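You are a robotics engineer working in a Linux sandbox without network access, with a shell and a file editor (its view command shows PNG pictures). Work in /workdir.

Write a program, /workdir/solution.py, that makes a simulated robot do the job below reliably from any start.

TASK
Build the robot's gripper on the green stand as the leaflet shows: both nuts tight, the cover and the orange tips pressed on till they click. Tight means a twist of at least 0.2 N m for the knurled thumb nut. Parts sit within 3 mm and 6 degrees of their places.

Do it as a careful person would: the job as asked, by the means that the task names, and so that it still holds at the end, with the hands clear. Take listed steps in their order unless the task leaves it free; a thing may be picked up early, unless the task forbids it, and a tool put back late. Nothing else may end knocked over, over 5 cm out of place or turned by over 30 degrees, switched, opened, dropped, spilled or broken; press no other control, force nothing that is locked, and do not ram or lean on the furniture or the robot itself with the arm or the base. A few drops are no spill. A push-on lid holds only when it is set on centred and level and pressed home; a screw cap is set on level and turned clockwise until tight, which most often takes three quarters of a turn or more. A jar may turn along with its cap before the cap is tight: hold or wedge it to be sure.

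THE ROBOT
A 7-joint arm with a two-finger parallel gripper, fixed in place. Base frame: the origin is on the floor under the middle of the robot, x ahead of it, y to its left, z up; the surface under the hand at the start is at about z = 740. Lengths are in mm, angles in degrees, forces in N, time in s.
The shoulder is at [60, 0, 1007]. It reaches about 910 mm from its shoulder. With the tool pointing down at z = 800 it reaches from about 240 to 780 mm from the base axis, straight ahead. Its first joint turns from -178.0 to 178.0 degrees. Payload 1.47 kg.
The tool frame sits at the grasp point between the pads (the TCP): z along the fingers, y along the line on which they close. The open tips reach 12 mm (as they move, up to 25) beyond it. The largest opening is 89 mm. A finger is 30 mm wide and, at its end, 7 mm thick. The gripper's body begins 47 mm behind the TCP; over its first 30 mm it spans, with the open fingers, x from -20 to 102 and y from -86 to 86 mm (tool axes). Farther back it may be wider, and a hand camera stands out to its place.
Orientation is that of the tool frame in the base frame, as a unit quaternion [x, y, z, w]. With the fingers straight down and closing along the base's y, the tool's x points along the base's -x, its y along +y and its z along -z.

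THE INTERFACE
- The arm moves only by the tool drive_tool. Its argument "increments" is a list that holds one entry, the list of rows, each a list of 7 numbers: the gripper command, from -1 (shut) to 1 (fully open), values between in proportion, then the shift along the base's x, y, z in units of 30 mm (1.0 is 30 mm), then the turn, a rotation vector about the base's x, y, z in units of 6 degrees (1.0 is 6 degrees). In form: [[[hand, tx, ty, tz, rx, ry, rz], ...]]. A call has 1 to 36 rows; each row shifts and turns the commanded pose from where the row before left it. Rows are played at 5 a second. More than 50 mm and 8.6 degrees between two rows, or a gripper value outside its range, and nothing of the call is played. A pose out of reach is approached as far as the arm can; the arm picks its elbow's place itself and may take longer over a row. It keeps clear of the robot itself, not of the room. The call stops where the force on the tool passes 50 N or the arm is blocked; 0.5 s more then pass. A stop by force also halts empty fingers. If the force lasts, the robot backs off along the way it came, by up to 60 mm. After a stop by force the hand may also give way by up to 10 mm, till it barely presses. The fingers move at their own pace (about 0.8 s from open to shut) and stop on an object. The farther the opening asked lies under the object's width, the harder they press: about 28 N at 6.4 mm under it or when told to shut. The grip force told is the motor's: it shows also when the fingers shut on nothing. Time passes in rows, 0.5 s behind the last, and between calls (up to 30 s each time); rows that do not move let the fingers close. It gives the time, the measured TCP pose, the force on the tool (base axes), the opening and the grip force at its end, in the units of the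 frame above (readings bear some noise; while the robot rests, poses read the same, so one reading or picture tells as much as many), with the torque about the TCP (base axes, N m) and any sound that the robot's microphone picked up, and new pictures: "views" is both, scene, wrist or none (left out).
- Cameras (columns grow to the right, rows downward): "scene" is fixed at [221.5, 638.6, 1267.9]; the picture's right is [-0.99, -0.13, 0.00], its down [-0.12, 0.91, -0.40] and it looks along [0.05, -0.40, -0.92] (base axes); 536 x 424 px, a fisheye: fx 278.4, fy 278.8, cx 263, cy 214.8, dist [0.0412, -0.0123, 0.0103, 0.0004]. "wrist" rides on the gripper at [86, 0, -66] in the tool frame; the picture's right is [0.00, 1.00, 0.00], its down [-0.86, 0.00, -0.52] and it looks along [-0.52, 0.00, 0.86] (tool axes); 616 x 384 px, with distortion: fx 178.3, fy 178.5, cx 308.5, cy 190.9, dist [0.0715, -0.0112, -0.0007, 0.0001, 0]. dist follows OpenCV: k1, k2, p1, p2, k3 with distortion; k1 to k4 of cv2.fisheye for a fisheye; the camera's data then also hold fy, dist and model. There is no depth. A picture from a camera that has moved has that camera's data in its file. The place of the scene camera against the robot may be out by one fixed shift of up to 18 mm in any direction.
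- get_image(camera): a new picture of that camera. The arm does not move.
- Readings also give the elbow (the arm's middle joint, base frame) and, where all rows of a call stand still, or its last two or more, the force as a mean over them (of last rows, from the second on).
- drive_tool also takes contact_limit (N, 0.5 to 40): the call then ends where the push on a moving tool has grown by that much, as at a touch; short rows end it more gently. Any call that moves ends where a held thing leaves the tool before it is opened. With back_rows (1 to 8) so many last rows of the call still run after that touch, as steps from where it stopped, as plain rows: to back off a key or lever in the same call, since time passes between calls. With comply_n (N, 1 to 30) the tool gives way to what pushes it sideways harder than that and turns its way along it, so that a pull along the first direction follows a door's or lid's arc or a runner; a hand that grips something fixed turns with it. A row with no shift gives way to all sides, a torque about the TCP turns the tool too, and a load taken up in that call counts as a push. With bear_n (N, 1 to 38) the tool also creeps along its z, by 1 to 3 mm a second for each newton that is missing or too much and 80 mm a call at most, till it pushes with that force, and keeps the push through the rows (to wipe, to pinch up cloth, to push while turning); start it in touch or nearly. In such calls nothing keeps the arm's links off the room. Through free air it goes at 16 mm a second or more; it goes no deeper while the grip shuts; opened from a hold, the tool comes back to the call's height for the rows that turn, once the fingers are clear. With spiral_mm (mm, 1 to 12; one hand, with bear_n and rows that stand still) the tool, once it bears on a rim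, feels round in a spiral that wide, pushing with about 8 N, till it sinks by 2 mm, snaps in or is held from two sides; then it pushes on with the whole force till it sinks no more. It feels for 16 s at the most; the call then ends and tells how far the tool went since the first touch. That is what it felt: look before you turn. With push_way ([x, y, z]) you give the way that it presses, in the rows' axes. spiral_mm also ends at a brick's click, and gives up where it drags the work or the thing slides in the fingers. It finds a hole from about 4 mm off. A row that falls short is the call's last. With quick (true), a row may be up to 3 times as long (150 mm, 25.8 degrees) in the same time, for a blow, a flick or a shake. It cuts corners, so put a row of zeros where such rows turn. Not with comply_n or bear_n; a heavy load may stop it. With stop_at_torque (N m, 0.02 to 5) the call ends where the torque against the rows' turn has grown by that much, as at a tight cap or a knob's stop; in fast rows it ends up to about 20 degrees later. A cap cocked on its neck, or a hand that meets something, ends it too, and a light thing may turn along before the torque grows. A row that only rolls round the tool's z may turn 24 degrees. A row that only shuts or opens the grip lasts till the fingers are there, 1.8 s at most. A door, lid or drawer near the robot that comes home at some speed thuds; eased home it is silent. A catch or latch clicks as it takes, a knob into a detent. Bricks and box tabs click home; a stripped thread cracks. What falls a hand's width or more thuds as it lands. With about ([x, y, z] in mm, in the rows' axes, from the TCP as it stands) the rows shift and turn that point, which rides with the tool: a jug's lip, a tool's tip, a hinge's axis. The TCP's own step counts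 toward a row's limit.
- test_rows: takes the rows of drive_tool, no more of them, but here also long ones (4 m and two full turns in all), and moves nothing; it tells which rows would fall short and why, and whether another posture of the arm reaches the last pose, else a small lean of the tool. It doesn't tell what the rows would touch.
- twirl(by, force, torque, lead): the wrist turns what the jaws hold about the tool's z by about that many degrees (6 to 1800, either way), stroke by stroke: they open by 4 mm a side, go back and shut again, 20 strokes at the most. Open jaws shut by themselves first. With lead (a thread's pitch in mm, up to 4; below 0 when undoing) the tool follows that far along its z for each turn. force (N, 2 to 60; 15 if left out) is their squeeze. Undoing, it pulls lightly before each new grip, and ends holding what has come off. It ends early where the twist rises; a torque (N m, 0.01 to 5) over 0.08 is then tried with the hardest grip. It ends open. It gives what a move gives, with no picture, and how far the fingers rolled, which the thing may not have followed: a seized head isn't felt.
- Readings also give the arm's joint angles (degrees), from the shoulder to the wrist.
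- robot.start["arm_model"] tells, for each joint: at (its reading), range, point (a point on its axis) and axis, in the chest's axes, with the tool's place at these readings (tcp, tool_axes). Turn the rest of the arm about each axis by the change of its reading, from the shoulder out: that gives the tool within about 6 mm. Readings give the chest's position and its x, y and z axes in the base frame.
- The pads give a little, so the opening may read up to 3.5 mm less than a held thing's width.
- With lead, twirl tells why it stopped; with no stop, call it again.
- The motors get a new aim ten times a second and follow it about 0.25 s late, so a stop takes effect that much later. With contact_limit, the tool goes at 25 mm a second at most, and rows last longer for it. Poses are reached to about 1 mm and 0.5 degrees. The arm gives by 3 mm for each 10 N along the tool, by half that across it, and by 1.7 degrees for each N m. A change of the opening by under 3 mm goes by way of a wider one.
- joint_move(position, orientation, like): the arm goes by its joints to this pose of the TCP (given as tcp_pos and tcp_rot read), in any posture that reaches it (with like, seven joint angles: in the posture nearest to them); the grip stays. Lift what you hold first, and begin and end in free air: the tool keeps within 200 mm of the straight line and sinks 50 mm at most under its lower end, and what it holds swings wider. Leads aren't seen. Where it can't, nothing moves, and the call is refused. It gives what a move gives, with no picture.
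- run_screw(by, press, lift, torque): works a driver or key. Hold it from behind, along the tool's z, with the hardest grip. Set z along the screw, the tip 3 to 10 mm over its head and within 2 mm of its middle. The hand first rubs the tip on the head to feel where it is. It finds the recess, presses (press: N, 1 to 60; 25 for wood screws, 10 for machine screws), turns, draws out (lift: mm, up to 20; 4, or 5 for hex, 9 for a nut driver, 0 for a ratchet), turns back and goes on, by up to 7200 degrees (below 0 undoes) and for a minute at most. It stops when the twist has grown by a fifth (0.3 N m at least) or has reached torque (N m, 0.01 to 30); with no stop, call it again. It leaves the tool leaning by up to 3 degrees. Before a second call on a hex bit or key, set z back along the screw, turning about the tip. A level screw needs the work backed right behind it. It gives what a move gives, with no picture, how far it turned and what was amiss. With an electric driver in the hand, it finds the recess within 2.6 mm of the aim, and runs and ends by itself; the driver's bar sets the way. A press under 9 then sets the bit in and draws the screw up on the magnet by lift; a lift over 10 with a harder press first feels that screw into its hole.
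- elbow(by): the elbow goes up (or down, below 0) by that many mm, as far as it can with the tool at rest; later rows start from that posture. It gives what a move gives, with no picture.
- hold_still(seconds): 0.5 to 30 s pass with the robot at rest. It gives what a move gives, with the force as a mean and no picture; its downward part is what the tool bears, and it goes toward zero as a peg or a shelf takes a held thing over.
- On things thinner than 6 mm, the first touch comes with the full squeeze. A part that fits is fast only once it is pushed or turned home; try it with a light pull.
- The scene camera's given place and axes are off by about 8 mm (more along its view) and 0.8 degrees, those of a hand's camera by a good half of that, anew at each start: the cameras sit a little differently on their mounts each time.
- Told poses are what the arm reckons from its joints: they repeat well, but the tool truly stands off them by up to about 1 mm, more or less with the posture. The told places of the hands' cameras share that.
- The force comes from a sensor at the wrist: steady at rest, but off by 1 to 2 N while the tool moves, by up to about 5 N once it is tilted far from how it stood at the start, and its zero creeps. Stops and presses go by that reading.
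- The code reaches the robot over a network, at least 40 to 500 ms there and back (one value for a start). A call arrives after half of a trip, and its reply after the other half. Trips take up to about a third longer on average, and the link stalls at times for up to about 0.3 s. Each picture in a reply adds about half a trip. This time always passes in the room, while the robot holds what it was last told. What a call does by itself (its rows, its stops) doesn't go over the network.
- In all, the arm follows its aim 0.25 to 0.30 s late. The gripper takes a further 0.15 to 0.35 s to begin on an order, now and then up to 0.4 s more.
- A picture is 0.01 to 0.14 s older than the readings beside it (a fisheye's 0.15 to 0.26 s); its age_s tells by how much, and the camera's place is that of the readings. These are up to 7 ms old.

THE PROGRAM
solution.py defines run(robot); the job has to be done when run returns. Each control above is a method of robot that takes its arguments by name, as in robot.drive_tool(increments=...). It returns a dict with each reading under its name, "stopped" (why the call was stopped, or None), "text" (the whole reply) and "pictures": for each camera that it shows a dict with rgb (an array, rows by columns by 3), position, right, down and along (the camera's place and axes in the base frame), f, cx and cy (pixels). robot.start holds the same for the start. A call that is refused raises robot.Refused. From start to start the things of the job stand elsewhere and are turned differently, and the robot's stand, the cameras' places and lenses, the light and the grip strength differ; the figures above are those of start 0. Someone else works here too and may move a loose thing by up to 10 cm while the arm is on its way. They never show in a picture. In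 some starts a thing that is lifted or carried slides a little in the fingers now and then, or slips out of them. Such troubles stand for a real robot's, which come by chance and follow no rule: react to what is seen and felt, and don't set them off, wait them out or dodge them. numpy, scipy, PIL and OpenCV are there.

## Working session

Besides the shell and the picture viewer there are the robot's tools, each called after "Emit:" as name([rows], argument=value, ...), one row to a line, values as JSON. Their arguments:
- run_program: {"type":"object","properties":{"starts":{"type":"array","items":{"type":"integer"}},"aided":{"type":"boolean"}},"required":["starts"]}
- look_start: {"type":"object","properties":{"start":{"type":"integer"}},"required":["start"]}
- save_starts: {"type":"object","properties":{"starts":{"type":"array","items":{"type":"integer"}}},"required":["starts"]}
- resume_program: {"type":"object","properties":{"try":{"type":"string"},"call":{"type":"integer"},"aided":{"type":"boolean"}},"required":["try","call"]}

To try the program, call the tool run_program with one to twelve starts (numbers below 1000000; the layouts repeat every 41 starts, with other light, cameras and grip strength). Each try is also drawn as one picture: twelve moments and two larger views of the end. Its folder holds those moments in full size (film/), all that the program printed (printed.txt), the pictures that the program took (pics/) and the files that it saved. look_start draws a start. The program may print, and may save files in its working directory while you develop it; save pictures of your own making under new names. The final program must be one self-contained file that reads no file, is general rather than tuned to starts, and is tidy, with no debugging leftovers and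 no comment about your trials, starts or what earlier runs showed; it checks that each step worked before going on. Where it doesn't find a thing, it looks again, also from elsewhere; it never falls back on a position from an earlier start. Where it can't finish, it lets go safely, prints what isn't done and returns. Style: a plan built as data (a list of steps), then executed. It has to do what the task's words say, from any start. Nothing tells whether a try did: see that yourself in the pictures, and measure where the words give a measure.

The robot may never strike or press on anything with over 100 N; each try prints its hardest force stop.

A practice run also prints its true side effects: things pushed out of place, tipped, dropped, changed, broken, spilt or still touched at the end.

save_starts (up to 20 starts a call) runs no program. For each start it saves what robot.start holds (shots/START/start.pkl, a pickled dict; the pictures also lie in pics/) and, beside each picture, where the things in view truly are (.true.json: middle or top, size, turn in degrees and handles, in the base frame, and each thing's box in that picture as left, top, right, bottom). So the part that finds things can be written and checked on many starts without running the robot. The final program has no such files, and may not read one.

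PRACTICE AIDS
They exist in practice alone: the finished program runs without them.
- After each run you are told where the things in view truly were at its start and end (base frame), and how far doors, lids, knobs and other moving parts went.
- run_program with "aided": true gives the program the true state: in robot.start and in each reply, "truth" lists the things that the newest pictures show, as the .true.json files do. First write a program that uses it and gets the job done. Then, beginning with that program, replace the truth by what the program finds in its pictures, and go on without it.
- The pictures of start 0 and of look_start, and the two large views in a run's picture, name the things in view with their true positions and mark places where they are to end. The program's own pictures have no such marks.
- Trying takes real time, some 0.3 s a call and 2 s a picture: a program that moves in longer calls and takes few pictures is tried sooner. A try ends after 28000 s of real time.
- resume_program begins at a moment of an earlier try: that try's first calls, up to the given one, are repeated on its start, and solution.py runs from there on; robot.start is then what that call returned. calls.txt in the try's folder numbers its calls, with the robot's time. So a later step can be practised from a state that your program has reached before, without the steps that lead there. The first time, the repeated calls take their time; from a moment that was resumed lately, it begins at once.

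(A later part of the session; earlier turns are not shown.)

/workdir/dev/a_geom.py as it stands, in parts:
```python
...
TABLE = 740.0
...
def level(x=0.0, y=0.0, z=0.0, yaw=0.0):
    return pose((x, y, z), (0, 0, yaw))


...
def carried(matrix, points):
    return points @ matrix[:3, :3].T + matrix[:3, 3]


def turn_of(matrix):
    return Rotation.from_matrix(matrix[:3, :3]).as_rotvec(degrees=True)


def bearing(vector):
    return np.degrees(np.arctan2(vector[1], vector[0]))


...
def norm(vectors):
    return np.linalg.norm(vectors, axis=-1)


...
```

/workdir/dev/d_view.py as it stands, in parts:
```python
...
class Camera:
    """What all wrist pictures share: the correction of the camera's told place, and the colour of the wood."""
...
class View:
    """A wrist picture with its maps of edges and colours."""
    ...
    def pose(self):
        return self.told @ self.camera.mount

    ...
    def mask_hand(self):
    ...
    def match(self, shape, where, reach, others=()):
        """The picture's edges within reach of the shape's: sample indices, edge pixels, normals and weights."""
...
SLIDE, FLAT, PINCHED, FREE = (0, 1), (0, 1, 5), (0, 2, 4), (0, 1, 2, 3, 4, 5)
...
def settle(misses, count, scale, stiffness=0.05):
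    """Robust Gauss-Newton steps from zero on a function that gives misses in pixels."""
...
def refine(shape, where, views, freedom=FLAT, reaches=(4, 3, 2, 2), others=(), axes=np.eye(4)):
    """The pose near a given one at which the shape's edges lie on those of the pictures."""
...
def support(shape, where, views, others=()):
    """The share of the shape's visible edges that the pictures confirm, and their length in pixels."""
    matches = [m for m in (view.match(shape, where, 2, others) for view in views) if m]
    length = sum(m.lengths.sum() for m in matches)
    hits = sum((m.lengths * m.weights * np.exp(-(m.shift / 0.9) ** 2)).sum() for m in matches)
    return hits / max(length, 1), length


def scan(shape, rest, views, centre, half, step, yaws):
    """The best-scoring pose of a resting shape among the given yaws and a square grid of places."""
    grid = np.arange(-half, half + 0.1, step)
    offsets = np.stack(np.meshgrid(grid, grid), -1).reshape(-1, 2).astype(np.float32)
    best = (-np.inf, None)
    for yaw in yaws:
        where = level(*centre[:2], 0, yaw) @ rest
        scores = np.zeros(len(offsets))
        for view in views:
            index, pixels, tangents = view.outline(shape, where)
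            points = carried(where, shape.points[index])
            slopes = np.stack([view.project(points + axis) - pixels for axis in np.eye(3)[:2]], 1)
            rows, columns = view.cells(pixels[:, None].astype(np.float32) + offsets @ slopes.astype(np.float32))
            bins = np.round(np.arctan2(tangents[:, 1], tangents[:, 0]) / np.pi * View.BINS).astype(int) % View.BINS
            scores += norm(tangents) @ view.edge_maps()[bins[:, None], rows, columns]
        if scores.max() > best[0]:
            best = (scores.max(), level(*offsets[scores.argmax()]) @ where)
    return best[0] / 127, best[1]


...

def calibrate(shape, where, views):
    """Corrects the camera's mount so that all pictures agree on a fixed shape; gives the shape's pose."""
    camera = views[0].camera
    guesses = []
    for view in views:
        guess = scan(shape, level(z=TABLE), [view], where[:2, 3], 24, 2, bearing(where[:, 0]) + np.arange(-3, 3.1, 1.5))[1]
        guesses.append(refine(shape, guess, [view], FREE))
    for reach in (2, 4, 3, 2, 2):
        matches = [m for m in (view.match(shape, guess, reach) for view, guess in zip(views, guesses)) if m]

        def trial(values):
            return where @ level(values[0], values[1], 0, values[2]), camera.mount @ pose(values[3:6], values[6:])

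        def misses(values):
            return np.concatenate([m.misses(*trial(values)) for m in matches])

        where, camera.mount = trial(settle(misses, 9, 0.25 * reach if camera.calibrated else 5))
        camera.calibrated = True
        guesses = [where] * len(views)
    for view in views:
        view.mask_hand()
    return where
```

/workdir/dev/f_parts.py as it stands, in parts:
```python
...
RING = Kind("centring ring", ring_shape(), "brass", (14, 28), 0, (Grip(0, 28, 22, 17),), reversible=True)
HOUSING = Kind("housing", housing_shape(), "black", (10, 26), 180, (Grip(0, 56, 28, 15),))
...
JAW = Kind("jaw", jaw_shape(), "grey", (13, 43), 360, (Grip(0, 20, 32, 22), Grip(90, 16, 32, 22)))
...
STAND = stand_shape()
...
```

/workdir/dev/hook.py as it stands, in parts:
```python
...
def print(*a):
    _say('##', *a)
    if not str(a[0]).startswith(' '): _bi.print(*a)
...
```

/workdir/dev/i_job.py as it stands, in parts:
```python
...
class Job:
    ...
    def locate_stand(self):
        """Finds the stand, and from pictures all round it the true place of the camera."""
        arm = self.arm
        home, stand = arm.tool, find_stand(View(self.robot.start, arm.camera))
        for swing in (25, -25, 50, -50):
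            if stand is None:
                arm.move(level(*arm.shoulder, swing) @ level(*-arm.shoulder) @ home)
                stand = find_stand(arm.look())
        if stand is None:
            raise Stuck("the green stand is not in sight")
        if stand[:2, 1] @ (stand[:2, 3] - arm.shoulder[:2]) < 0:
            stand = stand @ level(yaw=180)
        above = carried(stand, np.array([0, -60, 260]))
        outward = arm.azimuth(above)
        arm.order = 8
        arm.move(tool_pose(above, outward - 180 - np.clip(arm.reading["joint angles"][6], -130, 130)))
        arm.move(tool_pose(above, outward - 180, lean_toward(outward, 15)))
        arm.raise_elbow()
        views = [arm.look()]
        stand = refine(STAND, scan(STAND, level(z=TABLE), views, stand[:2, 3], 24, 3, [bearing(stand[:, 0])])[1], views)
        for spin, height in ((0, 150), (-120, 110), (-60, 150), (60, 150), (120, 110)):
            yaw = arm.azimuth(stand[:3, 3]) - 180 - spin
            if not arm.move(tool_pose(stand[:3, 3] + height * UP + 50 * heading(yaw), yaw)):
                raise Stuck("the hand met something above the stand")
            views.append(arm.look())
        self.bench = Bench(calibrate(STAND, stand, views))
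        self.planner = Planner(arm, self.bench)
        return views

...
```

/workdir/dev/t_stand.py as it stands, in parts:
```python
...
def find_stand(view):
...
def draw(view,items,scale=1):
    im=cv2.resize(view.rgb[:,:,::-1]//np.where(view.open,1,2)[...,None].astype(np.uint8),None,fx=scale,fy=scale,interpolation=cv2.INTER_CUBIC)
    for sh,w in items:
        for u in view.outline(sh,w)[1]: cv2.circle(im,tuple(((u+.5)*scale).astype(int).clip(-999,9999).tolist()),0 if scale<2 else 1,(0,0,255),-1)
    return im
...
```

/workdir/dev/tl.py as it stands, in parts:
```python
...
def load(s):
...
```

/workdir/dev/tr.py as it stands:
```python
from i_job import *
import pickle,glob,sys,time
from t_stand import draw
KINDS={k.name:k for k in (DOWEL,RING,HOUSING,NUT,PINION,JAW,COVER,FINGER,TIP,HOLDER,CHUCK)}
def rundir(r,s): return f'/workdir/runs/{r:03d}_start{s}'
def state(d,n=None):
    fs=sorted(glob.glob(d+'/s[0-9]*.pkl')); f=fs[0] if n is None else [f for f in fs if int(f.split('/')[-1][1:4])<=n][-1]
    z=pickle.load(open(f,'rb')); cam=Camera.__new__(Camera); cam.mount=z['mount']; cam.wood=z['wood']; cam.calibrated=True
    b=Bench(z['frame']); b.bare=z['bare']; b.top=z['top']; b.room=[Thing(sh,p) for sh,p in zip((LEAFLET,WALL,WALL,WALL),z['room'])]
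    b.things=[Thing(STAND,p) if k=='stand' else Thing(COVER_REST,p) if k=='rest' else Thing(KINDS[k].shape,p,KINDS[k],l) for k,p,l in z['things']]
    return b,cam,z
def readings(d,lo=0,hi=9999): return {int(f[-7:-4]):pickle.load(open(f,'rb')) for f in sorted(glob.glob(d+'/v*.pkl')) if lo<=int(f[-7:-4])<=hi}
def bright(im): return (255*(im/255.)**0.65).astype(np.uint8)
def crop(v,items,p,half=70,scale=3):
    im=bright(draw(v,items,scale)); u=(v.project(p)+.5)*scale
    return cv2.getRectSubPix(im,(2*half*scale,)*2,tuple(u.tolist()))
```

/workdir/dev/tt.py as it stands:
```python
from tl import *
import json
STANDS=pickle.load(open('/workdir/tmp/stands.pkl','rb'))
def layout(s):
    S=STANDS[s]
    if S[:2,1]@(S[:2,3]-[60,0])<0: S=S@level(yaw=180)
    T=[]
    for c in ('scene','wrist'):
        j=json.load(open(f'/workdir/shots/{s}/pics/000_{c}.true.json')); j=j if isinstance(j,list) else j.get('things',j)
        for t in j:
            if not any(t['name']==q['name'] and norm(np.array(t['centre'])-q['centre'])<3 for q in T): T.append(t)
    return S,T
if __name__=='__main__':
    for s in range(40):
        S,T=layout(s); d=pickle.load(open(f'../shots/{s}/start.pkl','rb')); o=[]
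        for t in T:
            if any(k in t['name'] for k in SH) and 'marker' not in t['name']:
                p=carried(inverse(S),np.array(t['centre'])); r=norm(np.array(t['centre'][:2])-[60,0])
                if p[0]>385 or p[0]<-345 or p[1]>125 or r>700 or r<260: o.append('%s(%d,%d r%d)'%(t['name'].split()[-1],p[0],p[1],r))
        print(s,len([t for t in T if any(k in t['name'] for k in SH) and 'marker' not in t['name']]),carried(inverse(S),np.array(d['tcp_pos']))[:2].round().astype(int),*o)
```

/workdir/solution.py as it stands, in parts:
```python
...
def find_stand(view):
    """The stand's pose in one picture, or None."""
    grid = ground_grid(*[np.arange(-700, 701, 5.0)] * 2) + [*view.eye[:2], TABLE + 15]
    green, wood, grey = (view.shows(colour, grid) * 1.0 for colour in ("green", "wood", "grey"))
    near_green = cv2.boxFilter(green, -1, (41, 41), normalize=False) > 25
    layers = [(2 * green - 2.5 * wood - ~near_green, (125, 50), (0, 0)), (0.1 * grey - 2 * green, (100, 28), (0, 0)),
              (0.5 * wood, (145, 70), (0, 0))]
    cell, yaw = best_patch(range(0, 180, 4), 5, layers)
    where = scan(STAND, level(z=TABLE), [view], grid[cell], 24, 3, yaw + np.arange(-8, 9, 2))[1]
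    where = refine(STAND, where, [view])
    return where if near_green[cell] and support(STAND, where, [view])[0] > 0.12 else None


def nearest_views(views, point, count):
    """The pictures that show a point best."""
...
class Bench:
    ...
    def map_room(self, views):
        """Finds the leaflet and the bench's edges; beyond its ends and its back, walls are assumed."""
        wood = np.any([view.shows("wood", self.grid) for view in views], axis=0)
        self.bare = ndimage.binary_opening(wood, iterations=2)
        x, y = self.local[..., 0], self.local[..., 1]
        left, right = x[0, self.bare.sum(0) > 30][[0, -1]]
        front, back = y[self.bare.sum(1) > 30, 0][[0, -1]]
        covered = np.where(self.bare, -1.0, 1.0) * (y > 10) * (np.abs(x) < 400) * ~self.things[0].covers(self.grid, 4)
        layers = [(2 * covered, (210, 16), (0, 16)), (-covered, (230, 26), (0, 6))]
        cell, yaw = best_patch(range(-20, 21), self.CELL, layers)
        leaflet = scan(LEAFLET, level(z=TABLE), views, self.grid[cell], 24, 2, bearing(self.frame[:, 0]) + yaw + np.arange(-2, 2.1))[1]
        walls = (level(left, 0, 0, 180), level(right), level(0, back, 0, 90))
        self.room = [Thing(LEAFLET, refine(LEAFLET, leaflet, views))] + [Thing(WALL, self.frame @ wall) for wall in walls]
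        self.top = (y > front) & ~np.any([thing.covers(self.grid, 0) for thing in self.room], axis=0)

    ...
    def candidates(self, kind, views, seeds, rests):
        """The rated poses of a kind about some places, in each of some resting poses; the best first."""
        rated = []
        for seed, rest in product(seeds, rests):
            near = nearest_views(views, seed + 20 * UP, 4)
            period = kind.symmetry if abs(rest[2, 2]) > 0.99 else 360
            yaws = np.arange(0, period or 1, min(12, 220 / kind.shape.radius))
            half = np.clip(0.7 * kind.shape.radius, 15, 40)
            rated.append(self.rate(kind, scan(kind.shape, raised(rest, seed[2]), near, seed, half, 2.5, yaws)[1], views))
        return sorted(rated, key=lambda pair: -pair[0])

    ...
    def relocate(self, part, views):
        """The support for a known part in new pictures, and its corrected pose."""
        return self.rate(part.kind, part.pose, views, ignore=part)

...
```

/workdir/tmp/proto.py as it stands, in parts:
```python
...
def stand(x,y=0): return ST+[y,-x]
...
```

```bash
cd /workdir/dev; cat > t_cal.py <<'EOF'
from tr import *
s=int(sys.argv[2]); d=rundir(int(sys.argv[1]),s); R=readings(d,0,14)
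st=pickle.load(open(f'../shots/{s}/start.pkl','rb'))
cam=Camera(st['pictures']['wrist']); v0=View(st,cam); S=find_stand(v0); print(S[:2,3],bearing(S[:,0]),support(STAND,S,[v0]))
V=[View(r,cam) for r in R.values()]
S1=refine(STAND, scan(STAND, level(z=TABLE), V[:1], S[:2, 3], 24, 3, [bearing(S[:, 0])])[1], V[:1]); print(S1[:2,3],bearing(S1[:,0]),support(STAND,S1,V[:1]))
S2=find_stand(V[0]); print(S2[:2,3],bearing(S2[:,0]),support(STAND,S2,V[:1]))
ims=[draw(v0,[(STAND,S)])]+[draw(v,[(STAND,S1)]) for v in V[:5]]
cv2.imwrite('../tmp/a.png',np.vstack([np.hstack(ims[:2]),np.hstack(ims[2:4]),np.hstack(ims[4:6])]))
EOF
python t_cal.py 16 34
```

```text
[547.09687919 106.89226323] 159.56888591202502 (np.float64(0.38797874786999215), np.float64(146.07726256838203))
[532.37673174 130.35287427] 161.319602528954 (np.float64(0.14590927336090104), np.float64(850.1158640904453))
[490.40486008  69.93325596] 89.59128795360398 (np.float64(0.579083732356313), np.float64(722.7522957386475))
```

View /workdir/tmp/a.png

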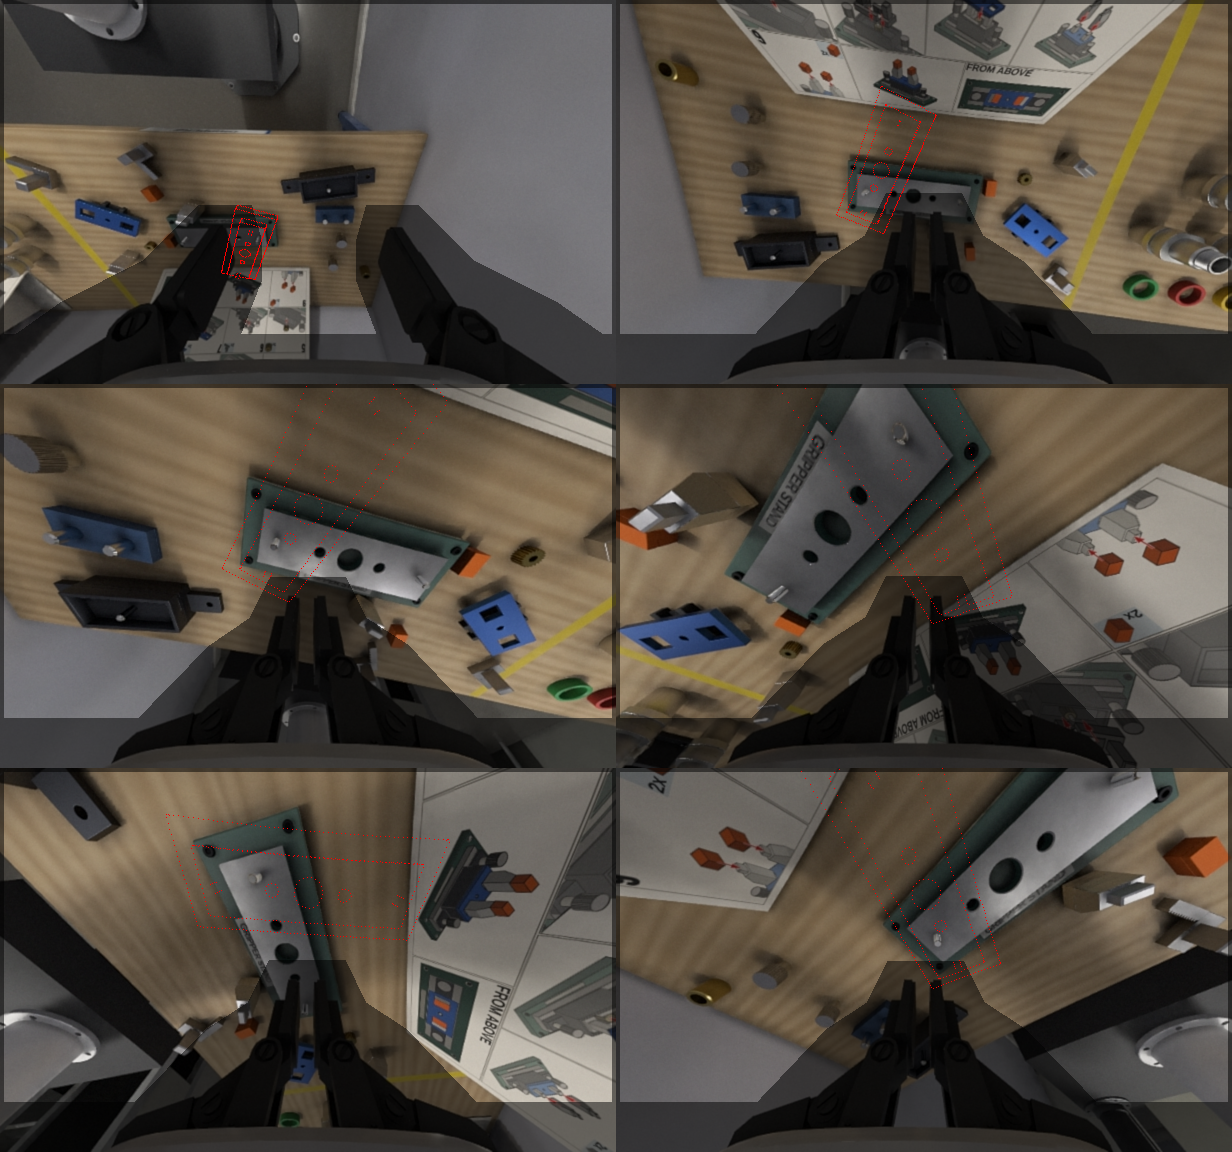

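```bash
cd /workdir/dev; python tt.py | cut -c1-60 | awk '{print $1,$3,$4,$5}' | tr '\n' ';'; echo; python - <<'EOF'
from tr import *
for s in range(0,40):
    st=pickle.load(open(f'../shots/{s}/start.pkl','rb'))
    print(s,np.round(st['tcp_pos']).astype(int).tolist(),round(st['joint angles'][6]),end='; ')
EOF
```

```text
0 [ 329 -171];1 [-47 -59] nut(-291,165;2 [-242 -252] ring(-338,70;3 [ 194 -268];4 [ 88 -134];5 [ 157 -212];6 [ 224 -196];7 [121 -50] ;8 [-215 -396] nut(-327,66;9 [ 200 -186];10 [ 75 -186];11 [ 195 -142];12 [ 228 -202];13 [ 3 -160];14 [176 -79] nut(-253,138;15 [ -4 -273];16 [ 336 -249];17 [ 172 -203];18 [-135 -397] pinion(-318,34;19 [-296 -217] pinion(39,-228;20 [-153 -319] nut(-332,90;21 [ 211 -113];22 [-152 -157] nut(-349,131;23 [-240 -91] nut(-321,142;24 [ 62 -108];25 [ 324 -190];26 [-271 -371] pinion(-334,37;27 [-245 -402] pin(-279,-19;28 [-318 -131] ring(-354,-89;29 [208 -21] housing(-336,164;30 [136 -38] ;31 [ 303 -309];32 [-136 -109] ring(-257,229;33 [-223 -387] ring(-252,27;34 [-206 -243] ring(-374,145;35 [-304 -215] finger(291,172;36 [-100 -144] tip(397,66;37 [ 354 -249];38 [ 256 -302];39 [-235 -227] finger(433,-152;
0 [452, 69, 1000] -139; 1 [259, 414, 1102] -116; 2 [349, 342, 1010] -130; 3 [98, -352, 1103] 97; 4 [334, 373, 1057] -126; 5 [333, 134, 1050] -137; 6 [427, 128, 1024] -133; 7 [411, 341, 1073] -136; 8 [244, 275, 998] -124; 9 [449, 111, 1006] -136; 10 [392, 246, 1058] -142; 11 [402, 229, 1076] -143; 12 [382, 88, 1101] -135; 13 [185, 348, 1001] -111; 14 [473, 248, 1003] -149; 15 [206, 306, 1057] -116; 16 [391, 17, 1056] -143; 17 [380, 93, 1104] -141; 18 [191, 307, 1075] -113; 19 [280, 262, 1065] -130; 20 [210, 324, 1033] -114; 21 [433, 313, 994] -140; 22 [185, 426, 1029] -106; 23 [171, 460, 1015] -104; 24 [390, -43, 1098] -152; 25 [422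, 70, 1085] -139; 26 [18, 362, 997] -84; 27 [-27, 430, 1075] -79; 28 [93, 487, 1035] -94; 29 [461, 268, 1038] -146; 30 [447, -67, 1054] -154; 31 [436, 39, 1026] -141; 32 [155, 446, 1089] -102; 33 [28, 356, 1004] -85; 34 [248, 276, 1026] -124; 35 [-5, 463, 1037] -82; 36 [124, 438, 1011] -99; 37 [449, 113, 1028] -154; 38 [407, 69, 1028] -135; 39 [248, 357, 1055] -118; 
```

```bash
cd /workdir; grep -v "drive\|elbow" runs/016_start1/log.txt | cut -c1-330 | head -40; grep "drive" runs/016_start1/log.txt | grep views | cut -c1-110 | head -18
```

```text
## adopt housing 1 0.39 [-153.3, -81.9, 0.0] y97.6 t0.0 | 0.11 [599.6, 196.1, 0.0] y85.3 t0.0 | 0.00 [659.8, -6.4, 0.0] y90.0 t0.0
## adopt cover 1 0.42 [281.2, -30.2, 12.0] y176.4 t0.0 | 0.18 [-294.5, 21.8, 12.0] y-166.6 t0.0
## adopt dowel block 1 0.39 [-297.6, 26.7, 0.0] y-162.2 t0.0 | 0.38 [-297.5, 26.7, 0.0] y-162.3 t0.0
## adopt centring ring 1 0.35 [-326.0, -140.1, 0.0] y44.6 t0.0 | 0.24 [17.3, 60.5, 0.0] y44.6 t0.0 | 0.09 [375.5, 171.0, 0.0] y44.6 t0.0
## adopt pinion 1 0.35 [19.5, 62.4, 0.0] y44.6 t0.0 | 0.21 [371.7, 269.0, 0.0] y44.6 t0.0 | 0.19 [372.0, 241.4, 0.0] y44.6 t0.0
## adopt orange tip 2 0.60 [81.4, 70.3, 0.0] y55.0 t0.0 | 0.52 [-58.8, 94.7, 0.0] y129.3 t0.0
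## adopt collet chuck 2 0.40 [450.8, -31.2, 0.0] y44.6 t0.0 | 0.35 [500.8, 67.6, 0.0] y44.6 t0.0 | 0.25 [599.0, 19.0, 0.0] y44.6 t0.0 | 0.22 [503.8, 71.1, 0.0] y44.6 t0.0 | 0.20 [425.4, -23.0, 0.0] y44.6 t0.0 | 0.14 [153.1, -23.4, 0.0] y44.6 t0.0
## adopt jaw 2 0.40 [220.1, -108.6, -0.0] y-98.6 t0.0 | 0.35 [-206.5, 75.4, 0.0] y75.0 t0.0 | 0.35 [-206.4, 75.5, 0.0] y75.2 t0.0 | 0.19 [202.7, -104.6, -0.0] y-89.5 t0.0
## adopt finger 2 0.44 [310.4, -165.3, 0.0] y141.9 t0.0 | 0.37 [589.1, 42.3, 0.0] y90.2 t0.0 | 0.36 [173.0, 91.2, -0.0] y-53.1 t0.0 | 0.34 [586.0, 42.4, -0.0] y90.9 t0.0
## adopt thumb nut 2 0.39 [-284.6, 162.7, 0.0] y44.6 t0.0 | 0.31 [-312.0, -37.8, 0.0] y44.6 t0.0 | 0.26 [161.9, 83.7, 0.0] y44.6 t0.0 | 0.23 [594.2, -2.5, 0.0] y44.6 t0.0
## adopt dowel pin 0 0.00 [-274.4, 32.5, 5.0] y-162.2 t0.0 | 0.00 [-320.6, 19.2, 5.0] y-162.2 t0.0
## thing housing [-153.3, -81.9, 0.0] y97.6 t0.0
## thing cover [281.2, -30.2, 12.0] y176.4 t0.0
## thing dowel block [-297.6, 26.7, 0.0] y-162.2 t0.0
## thing centring ring [-326.0, -140.1, 0.0] y44.6 t0.0
## thing pinion [19.5, 62.4, 0.0] y44.6 t0.0
## thing orange tip [81.4, 70.3, 0.0] y55.0 t0.0
## thing orange tip [-58.8, 94.7, 0.0] y129.3 t0.0
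## thing collet chuck [450.8, -31.2, 0.0] y44.6 t0.0
## thing collet chuck [500.8, 67.6, 0.0] y44.6 t0.0
## thing jaw [220.1, -108.6, -0.0] y-98.6 t0.0
## thing jaw [-206.5, 75.4, 0.0] y75.0 t0.0
## thing finger [310.4, -165.3, 0.0] y141.9 t0.0
## thing finger [589.1, 42.3, 0.0] y90.2 t0.0
## thing thumb nut [-284.6, 162.7, 0.0] y44.6 t0.0
## thing thumb nut [-312.0, -37.8, 0.0] y44.6 t0.0
## adopt dowel block 0 
## adopt dowel pin 0 
## adopt dowel pin 1 0.31 [-144.2, 12.4, 5.9] y-81.4 t90.0 | 0.23 [-144.3, 13.0, 0.0] y44.6 t0.0 | 0.20 [-6.2, 139.4, 5.9] y-0.5 t90.0
## grasp dowel pin [-144.2, 12.4, 5.9] y-81.4 t90.0 None
## Stopped: the hand cannot get at the dowel pin. Not done: dowel pin, dowel pin, centring ring, housing, thumb nut, thumb nut, pinion, jaw, jaw, cover, finger, finger, orange tip, orange tip.
cpu 42.340666159
4 8.1 drive 2 {'views': 'wrist'} [291.8, 379.8, 999.6] F [-0.2, -0.1, -0.1] w 8.0 j7 -3.6 
6 10.4 drive 2 {'views': 'wrist'} [296.0, 394.5, 890.1] F [0.2, 0.2, 0.1] w 8.0 j7 1.4 
8 15.8 drive 2 {'views': 'wrist'} [371.6, 436.5, 850.4] F [-0.3, -0.1, 0.1] w 8.0 j7 -118.4 
10 19.3 drive 2 {'views': 'wrist'} [346.5, 392.9, 890.2] F [-0.1, 0.0, -0.3] w 8.0 j7 -63.4 
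12 24.6 drive 2 {'views': 'wrist'} [271.0, 437.7, 890.2] F [0.2, -0.3, -0.1] w 8.0 j7 66.4 
14 28.1 drive 2 {'views': 'wrist'} [297.2, 481.0, 850.2] F [-0.1, 0.1, -0.1] w 8.0 j7 124.6 
16 35.5 drive 2 {'views': 'wrist'} [55.1, 13.2, 141.6] y95.7 t27.0 F [-0.5, -0.2, -0.2] w 8.0 j7 1.2 
18 39.2 drive 2 {'views': 'wrist'} [-105.1, 23.1, 138.7] y112.3 t31.0 F [-0.2, -0.6, 0.4] w 8.0 j7 11.0 
20 42.7 drive 2 {'views': 'wrist'} [-267.1, 27.5, 140.2] y125.5 t31.1 F [-0.4, -0.9, -0.1] w 8.0 j7 15.0 
22 46.4 drive 2 {'views': 'wrist'} [-251.0, -164.5, 144.4] y137.0 t23.8 F [0.0, -0.5, -0.2] w 8.0 j7 -1.0 
24 50.1 drive 2 {'views': 'wrist'} [-78.2, -197.5, 165.7] y122.0 t5.7 F [0.1, 0.3, -0.1] w 8.0 j7 -7.9 
26 53.5 drive 2 {'views': 'wrist'} [62.6, -215.0, 174.6] y98.8 t0.1 F [-0.2, -0.1, 0.0] w 8.0 j7 -4.4 
28 56.8 drive 2 {'views': 'wrist'} [195.7, -212.4, 173.7] y73.2 t0.2 F [-0.2, -0.1, -0.1] w 8.0 j7 0.5 
30 60.3 drive 2 {'views': 'wrist'} [345.5, -187.2, 159.1] y52.8 t10.6 F [-0.3, -0.1, 0.2] w 8.0 j7 3.5 
32 64.2 drive 2 {'views': 'wrist'} [371.9, 24.4, 139.2] y62.7 t31.1 F [-0.6, 0.2, -0.1] w 8.0 j7 -4.5 
34 67.8 drive 2 {'views': 'wrist'} [211.0, 16.4, 141.4] y79.0 t28.1 F [-0.3, -0.3, 0.2] w 8.0 j7 1.3 
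36 101.9 drive 2 {'views': 'wrist'} [28.8, -132.0, 112.6] y102.0 t8.2 F [-0.2, 0.0, -0.1] w 8.0 j7 -1.9 
38 105.0 drive 2 {'views': 'wrist'} [47.5, -25.7, 95.6] y97.2 t23.9 F [-0.6, 0.3, 0.1] w 8.0 j7 3.6 
```

```bash
cd /workdir/dev; cat > t_sup.py <<'EOF'
from tr import *
s=int(sys.argv[2]); d=rundir(int(sys.argv[1]),s); R=readings(d,0,34); b,cam,z=state(d)
V=[View(r,cam) for r in R.values()]
print('mount',cam.mount[:3,3].round(1),turn_of(cam.mount).round(2))
for n,v in zip(R,V):
    r=refine(STAND,b.frame,[v]); print(n,np.round(support(STAND,b.frame,[v]),2),np.round(support(STAND,r,[v]),2),(r-b.frame)[:2,3].round(1), R[n]['pictures']['wrist'].get('age_s'))
ims=[]
for t in b.things[1:]:
    vs=nearest_views(V,t.middle,5)
    print(t.kind.name,[(V.index(v),round(support(t.shape,t.pose,[v])[0],2),round(support(t.shape,refine(t.shape,t.pose,[v]),[v])[0],2),(refine(t.shape,t.pose,[v])-t.pose)[:2,3].round(1).tolist()) for v in vs])
    if t.kind in (HOUSING,RING,JAW): ims.append(np.hstack([crop(v,[(t.shape,t.pose)],t.middle,45,3) for v in vs]))
cv2.imwrite('../tmp/a.png',np.vstack(ims))
EOF
python t_sup.py 16 1 | sed 's/np.float64//g'
```

```text
mount [ 8.2 -3.9  6.3] [-0.07  0.5  -0.44]
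4 [6.8000e-01 8.6584e+02] [6.9000e-01 8.6601e+02] [0.1 0.1] 0.028
6 [7.1000e-01 1.8167e+03] [7.10000e-01 1.81724e+03] [0.1 0. ] 0.031
8 [7.30000e-01 1.55154e+03] [7.40000e-01 1.55045e+03] [ 0.1 -0.1] 0.03
10 [6.80000e-01 1.20753e+03] [6.90000e-01 1.20765e+03] [-0.1 -0.1] 0.049
12 [7.10000e-01 1.34359e+03] [7.30000e-01 1.34162e+03] [-0.2  0.1] 0.048
14 [7.50000e-01 1.27543e+03] [7.70000e-01 1.27024e+03] [-0.4  0.4] 0.047
16 [5.50000e-01 1.43583e+03] [5.90000e-01 1.43484e+03] [ 0.7 -0.3] 0.049
18 [4.60000e-01 1.12973e+03] [5.00000e-01 1.14381e+03] [ 1.4 -0.2] 0.041
20 [3.5000e-01 4.0269e+02] [  0.7  410.27] [ 0.9 -0.2] 0.027
22 [1.8000e-01 1.4003e+03] [4.8000e-01 1.4098e+03] [1.8 2.6] 0.036
24 [2.80000e-01 1.54798e+03] [6.30000e-01 1.53501e+03] [-0.5  1.6] 0.045
26 [0. 0.] [0. 0.] [0. 0.] 0.031
28 [6.000e-02 4.463e+02] [2.4000e-01 4.1512e+02] [0.2 1.5] 0.041
30 [3.3000e-01 7.8001e+02] [4.1000e-01 8.1334e+02] [-1.  -0.9] 0.037
32 [  0.4  231.76] [  0.7 223.1] [-0.1 -2. ] 0.022
34 [3.90000e-01 1.76909e+03] [5.70000e-01 1.77702e+03] [ 0.1 -1.6] 0.045
housing [(9, (0.31), (0.6), [0.3, 2.5]), (10, (0.43), (0.49), [-0.5, 0.6]), (1, (0.36), (0.47), [0.8, -1.4]), (5, (0.4), (0.55), [1.7, -0.8]), (0, (0.49), (0.55), [0.7, -1.2])]
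cover [(15, (0.41), (0.58), [-0.4, -1.2]), (13, (0.3), (0.38), [-1.4, -1.2]), (6, (0.53), (0.6), [1.1, -1.2]), (0, (0.5), (0.61), [1.2, 0.6]), (1, (0.43), (0.57), [0.0, 1.5])]
dowel block [(9, (0.32), (0.65), [-0.7, 1.4]), (8, (0.57), (0.66), [0.4, 0.4]), (7, (0.62), (0.65), [1.0, -0.6]), (0, (0.15), (0.63), [0.1, -2.9]), (4, (0.29), (0.61), [-1.4, -1.9])]
centring ring [(9, (0.32), (0.46), [-0.7, 1.0]), (7, (0.41), (0.45), [0.6, 0.7]), (0, (0.38), (0.48), [-1.0, -1.1]), (5, (0.38), (0.5), [-3.4, -0.2]), (8, (0.29), (0.55), [1.8, 1.2])]
pinion [(5, (0.34), (0.38), [-0.6, 0.2]), (1, (0.31), (0.31), [-0.1, 0.4]), (2, (0.42), (0.42), [0.7, 0.1]), (6, (0.41), (0.41), [2.3, -1.7]), (3, (0.31), (0.48), [-1.3, 0.5])]
orange tip [(6, (0.74), (0.84), [0.6, -0.2]), (1, (0.65), (0.7), [-0.1, 0.3]), (3, (0.6), (0.65), [-0.5, 0.1]), (15, (0.44), (0.73), [0.3, -2.3]), (0, (0.74), (0.75), [-0.3, -0.1])]
orange tip [(7, (0.39), (0.82), [1.4, 0.8]), (2, (0.56), (0.62), [-0.3, -0.6]), (4, (0.62), (0.72), [-0.1, -0.6]), (5, (0.62), (0.69), [-0.2, -0.8]), (6, (0.43), (0.58), [1.3, -0.8])]
collet chuck [(14, (0.38), (0.45), [-0.4, -1.2]), (15, (0.5), (0.5), [0.0, -0.1]), (0, (0.36), (0.37), [0.2, 2.5]), (1, 0.0, 0.0, [0.0, 0.0]), (2, 0.0, 0.0, [0.0, 0.0])]
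collet chuck [(14, (0.36), (0.39), [-0.6, 0.1]), (15, (0.36), (0.51), [0.6, 0.3]), (0, 0.0, 0.0, [0.0, 0.0]), (1, 0.0, 0.0, [0.0, 0.0]), (2, 0.0, 0.0, [0.0, 0.0])]
jaw [(12, (0.37), (0.44), [-0.7, -0.5]), (11, (0.45), (0.52), [-0.5, 0.7]), (13, (0.3), (0.54), [-1.4, -1.9]), (0, (0.51), (0.54), [1.0, -0.9]), (1, (0.42), (0.55), [1.2, 0.2])]
jaw [(8, (0.43), (0.52), [0.8, 0.1]), (7, (0.49), (0.62), [0.9, -1.9]), (9, (0.29), (0.53), [0.6, 1.4]), (0, (0.26), (0.54), [-0.5, -3.0]), (4, (0.35), (0.58), [-1.1, -2.4])]
finger [(12, (0.43), (0.61), [-1.6, -0.7]), (13, (0.2), (0.34), [-3.0, -0.4]), (11, (0.55), (0.62), [-0.8, 0.6]), (0, (0.5), (0.62), [1.5, -1.1]), (1, (0.53), (0.67), [1.0, 0.5])]
finger [(14, (0.38), (0.38), [0.0, -0.1]), (0, 0.0, 0.0, [0.0, 0.0]), (1, 0.0, 0.0, [0.0, 0.0]), (2, 0.0, 0.0, [0.0, 0.0]), (3, 0.0, 0.0, [0.0, 0.0])]
thumb nut [(8, (0.31), (0.61), [0.9, 1.4]), (7, (0.61), (0.68), [0.4, -0.2]), (4, (0.29), (0.71), [-1.4, -0.9]), (0, 0.0, 0.0, [0.0, 0.0]), (1, 0.0, 0.0, [0.0, 0.0])]
thumb nut [(9, (0.19), (0.74), [-0.5, 2.2]), (8, (0.33), (0.56), [0.9, 1.3]), (7, (0.38), (0.57), [1.5, 0.0]), (0, (0.29), (0.57), [0.5, -1.8]), (4, (0.42), (0.62), [-1.4, -0.9])]Traceback (most recent call last):
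  File "/workdir/dev/t_sup.py", line 10, in <module>
    print(t.kind.name,[(V.index(v),round(support(t.shape,t.pose,[v])[0],2),round(support(t.shape,refine(t.shape,t.pose,[v]),[v])[0],2),(refine(t.shape,t.pose,[v])-t.pose)[:2,3].round(1).tolist()) for v in vs])
          ^^^^^^^^^^^
AttributeError: 'NoneType' object has no attribute 'name'
```

View /workdir/tmp/a.png

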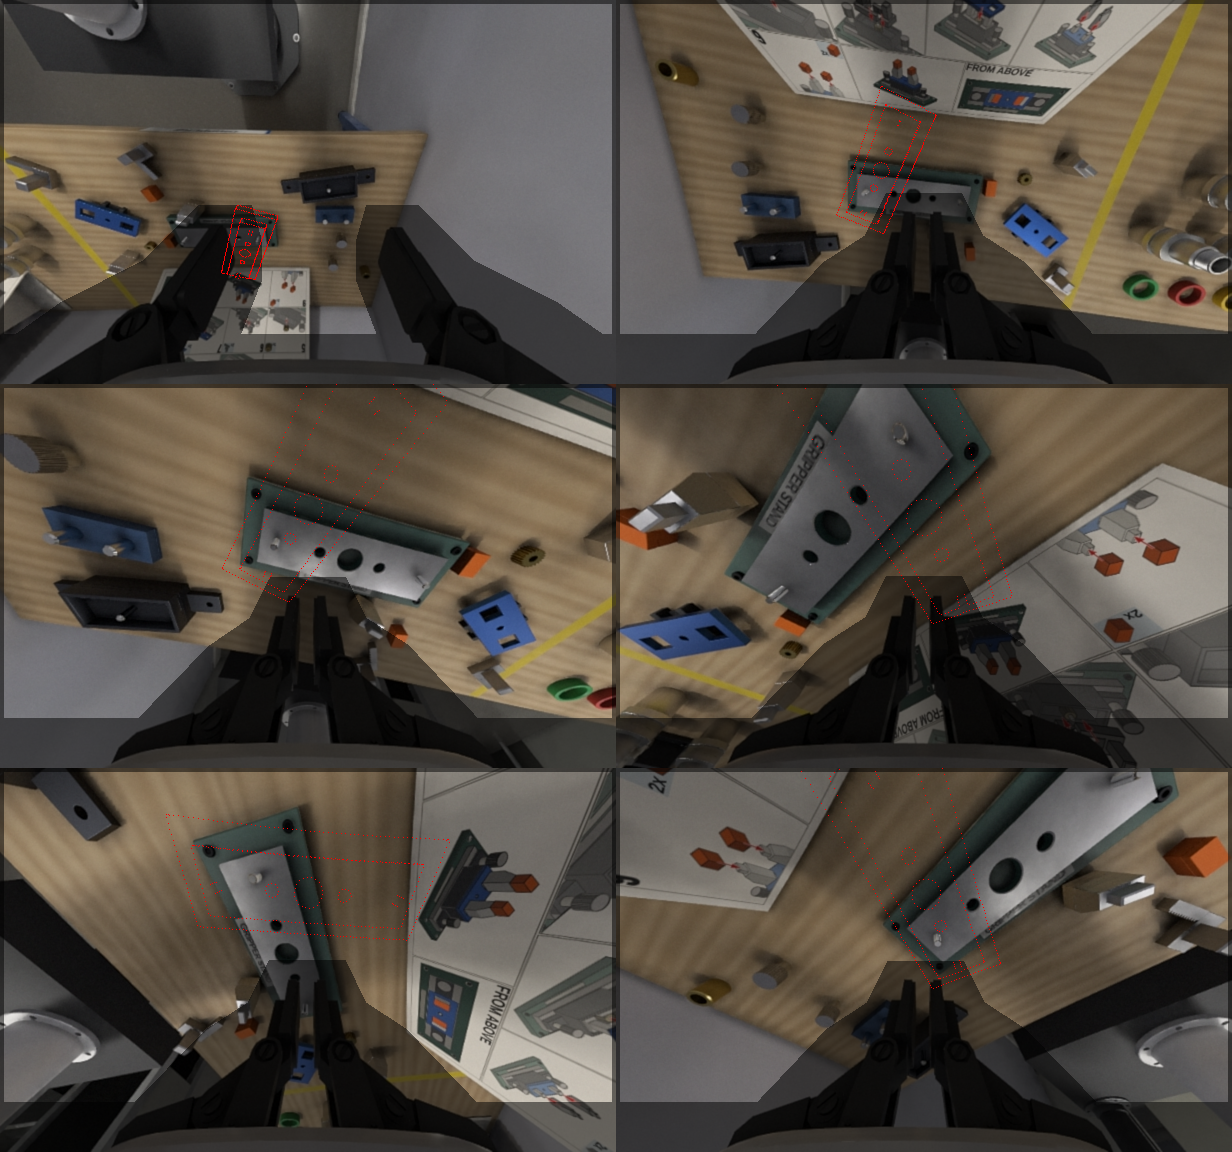

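```bash
cd /workdir/dev; python - <<'EOF'
import re
s=open('d_view.py').read()
i=s.index('def calibrate(')
s=s[:i]+'''def calibrate(shape, where, views):
    """Corrects the camera's mount so that all pictures agree on a fixed shape; gives the shape's pose."""
    camera = views[0].camera
    guesses = [where] * len(views)
    if not camera.calibrated:
        yaws = bearing(where[:, 0]) + np.arange(-3, 3.1, 1.5)
        guesses = [refine(shape, scan(shape, level(z=TABLE), [view], where[:2, 3], 24, 2, yaws), [view], FREE)
                   for view in views]
    for reach in (3, 4, 3, 2, 2):
        matches = [m for m in (view.match(shape, guess, reach) for view, guess in zip(views, guesses)) if m]

        def trial(values):
            return where @ level(values[0], values[1], 0, values[2]), camera.mount @ pose(values[3:6], values[6:])

        def misses(values):
            return np.concatenate([m.misses(*trial(values)) for m in matches])

        where, camera.mount = trial(settle(misses, 9, 0.25 * reach if camera.calibrated else 5))
        camera.calibrated = True
        guesses = [where] * len(views)
    for view in views:
        view.mask_hand()
    return where
'''
s=s.replace("    return best[0] / 127, best[1]\n","    return best[1]\n")
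open('d_view.py','w').write(s)
for f in ('g_bench.py','i_job.py'):
    s=open(f).read()
    s=s.replace("np.arange(-8, 9, 2))[1]","np.arange(-8, 9, 2))").replace("np.arange(-2, 2.1))[1]","np.arange(-2, 2.1))").replace("2.5, yaws)[1]","2.5, yaws)").replace("[bearing(stand[:, 0])])[1]","[bearing(stand[:, 0])])")
    open(f,'w').write(s)
EOF
cat > t_sup.py <<'EOF'
from tr import *
np.set_printoptions(suppress=True)
for s in map(int,sys.argv[2:]):
    d=rundir(int(sys.argv[1]),s); R=readings(d,0,34); b,cam,z=state(d)
    V=[View(r,cam) for r in R.values()]
    print('mount',cam.mount[:3,3].round(1),turn_of(cam.mount).round(2),b.frame[:2,3].round(1),round(bearing(b.frame[:,0]),2))
    S=calibrate(STAND,b.frame,V)
    print('mount',cam.mount[:3,3].round(1),turn_of(cam.mount).round(2),S[:2,3].round(1),round(bearing(S[:,0]),2))
    print([(round(float(support(STAND,S,[v])[0]),2),(refine(STAND,S,[v])-S)[:2,3].round(1).tolist()) for v in V])
    for t in b.things[1:]:
        if t.kind:
            sc,w=b.relocate(t,V); T=[q for r in R.values() for q in r['truth']]; c=carried(w,t.shape.middle); q=min(T,key=lambda q:norm(np.array(q['centre'])-c))
            print('  ',t.kind.name,round(sc,2),(np.array(q['centre'])-c)[:2].round(1),end=';')
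    print()
EOF
python t_sup.py 16 1 14 27
```

```text
mount [ 8.2 -3.9  6.3] [-0.07  0.5  -0.44] [332.5 430.6] -44.57
mount [ 8.9 -3.   6.4] [ 0.14  0.16 -0.14] [332.1 431. ] -44.98
[(0.65, [-0.1, 0.6]), (0.72, [0.2, -0.2]), (0.65, [0.5, -0.4]), (0.66, [0.0, -0.4]), (0.69, [-0.0, -0.2]), (0.76, [-0.1, 0.1]), (0.56, [0.3, 0.4]), (0.51, [0.0, 0.2]), (0.62, [-1.4, -0.6]), (0.53, [0.2, 0.4]), (0.6, [-0.5, 0.4]), (0.0, [0.0, 0.0]), (0.36, [0.0, -0.3]), (0.45, [-0.4, 0.2]), (0.37, [0.7, 0.8]), (0.55, [0.1, 0.0])]
   housing 0.41 [ 0.4 -0.8];   cover 0.49 [ 0.  -2.2];   dowel block 0.6 [ 1.  -1.2];   centring ring 0.43 [-0.6 -0.5];   pinion 0.38 [ 1.2 -1.2];   orange tip 0.65 [ 0.4 -1.1];   orange tip 0.59 [ 0.2 -1.5];   collet chuck 0.34 [-1.5 -2.4];   collet chuck 0.37 [-0.3 -1.6];   jaw 0.5 [ 0.1 -1.1];   jaw 0.52 [ 0.6 -1.7];   finger 0.49 [-0.5 -0.5];   finger 0.38 [-80.3 -27.6];   thumb nut 0.58 [ 0.6 -1.4];   thumb nut 0.56 [ 0.5 -1.3];
mount [ 0.3 -3.2 -3.8] [-0.57  0.21 -0.04] [403.5 430.6] -45.03
mount [ 1.  -2.3 -3.7] [-0.34  0.04 -0.14] [403.6 430.7] -44.97
[(0.65, [-0.2, 0.7]), (0.66, [-0.1, 0.1]), (0.69, [0.2, -0.0]), (0.64, [-0.2, -0.3]), (0.7, [0.0, -0.0]), (0.66, [-0.4, 0.2]), (0.57, [0.5, 0.2]), (0.52, [0.7, -0.1]), (0.63, [0.0, -0.6]), (0.58, [0.4, -0.0]), (0.54, [-0.6, 0.1]), (0.0, [0.0, 0.0]), (0.57, [-0.1, 0.1]), (0.47, [-0.9, -0.1]), (0.36, [0.5, 1.0]), (0.51, [0.6, 0.3])]
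   housing 0.5 [-0.3 -0.5];   cover 0.57 [-0.8 -0.6];   dowel block 0.59 [-1.   0.2];   centring ring 0.45 [-0.6  0.2];   pinion 0.41 [-1.  -1.4];   orange tip 0.68 [-1.  -1.2];   orange tip 0.61 [-0.6 -1.4];   collet chuck 0.4 [-1.8 -1.1];   collet chuck 0.43 [-0.8 -1.5];   jaw 0.56 [ 0.2 -0.6];   jaw 0.58 [-0.9 -0.9];   finger 0.55 [-0.8 -1.1];   finger 0.52 [-1. -1.];   thumb nut 0.59 [ 0.1 -1. ];   thumb nut 0.6 [-0.4 -0.3];
mount [-1.6 -0.1 -3.7] [-0.36  0.15 -0.41] [439.3 535.6] -44.72
mount [-1.2  1.  -3.7] [-0.09 -0.09 -0.09] [439.2 535.9] -45.08
[(0.79, [-0.1, 0.5]), (0.7, [-0.0, -0.3]), (0.79, [0.2, -0.1]), (0.79, [-0.1, -0.1]), (0.7, [0.1, -0.4]), (0.8, [0.3, -0.4]), (0.65, [0.3, 0.5]), (0.57, [0.1, -0.1]), (0.53, [-0.9, -0.6]), (0.81, [0.2, 0.1]), (0.77, [-0.4, 0.1]), (0.83, [-0.1, 0.1]), (0.79, [-0.1, -0.0]), (0.61, [-0.2, 0.5]), (0.55, [0.4, 1.1]), (0.69, [0.1, 0.1])]
   housing 0.74 [-1.  -0.1];   cover 0.73 [-0.3 -0. ];   dowel block 0.72 [-0.7 -0.1];   centring ring 0.65 [-0.4  1.1];   pinion 0.57 [-0.6  0.3];   orange tip 0.75 [-0.5  0.3];   orange tip 0.74 [-0.1  0.4];   collet chuck 0.52 [-1.  -0.6];   jaw 0.71 [-1.1  0.1];   jaw 0.73 [-1.1  0.6];   finger 0.68 [-1.2  0.7];   finger 0.66 [-0.8 -0.5];   thumb nut 0.74 [-0.2  0.3];   thumb nut 0.7 [-0.4 -0.2];
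```

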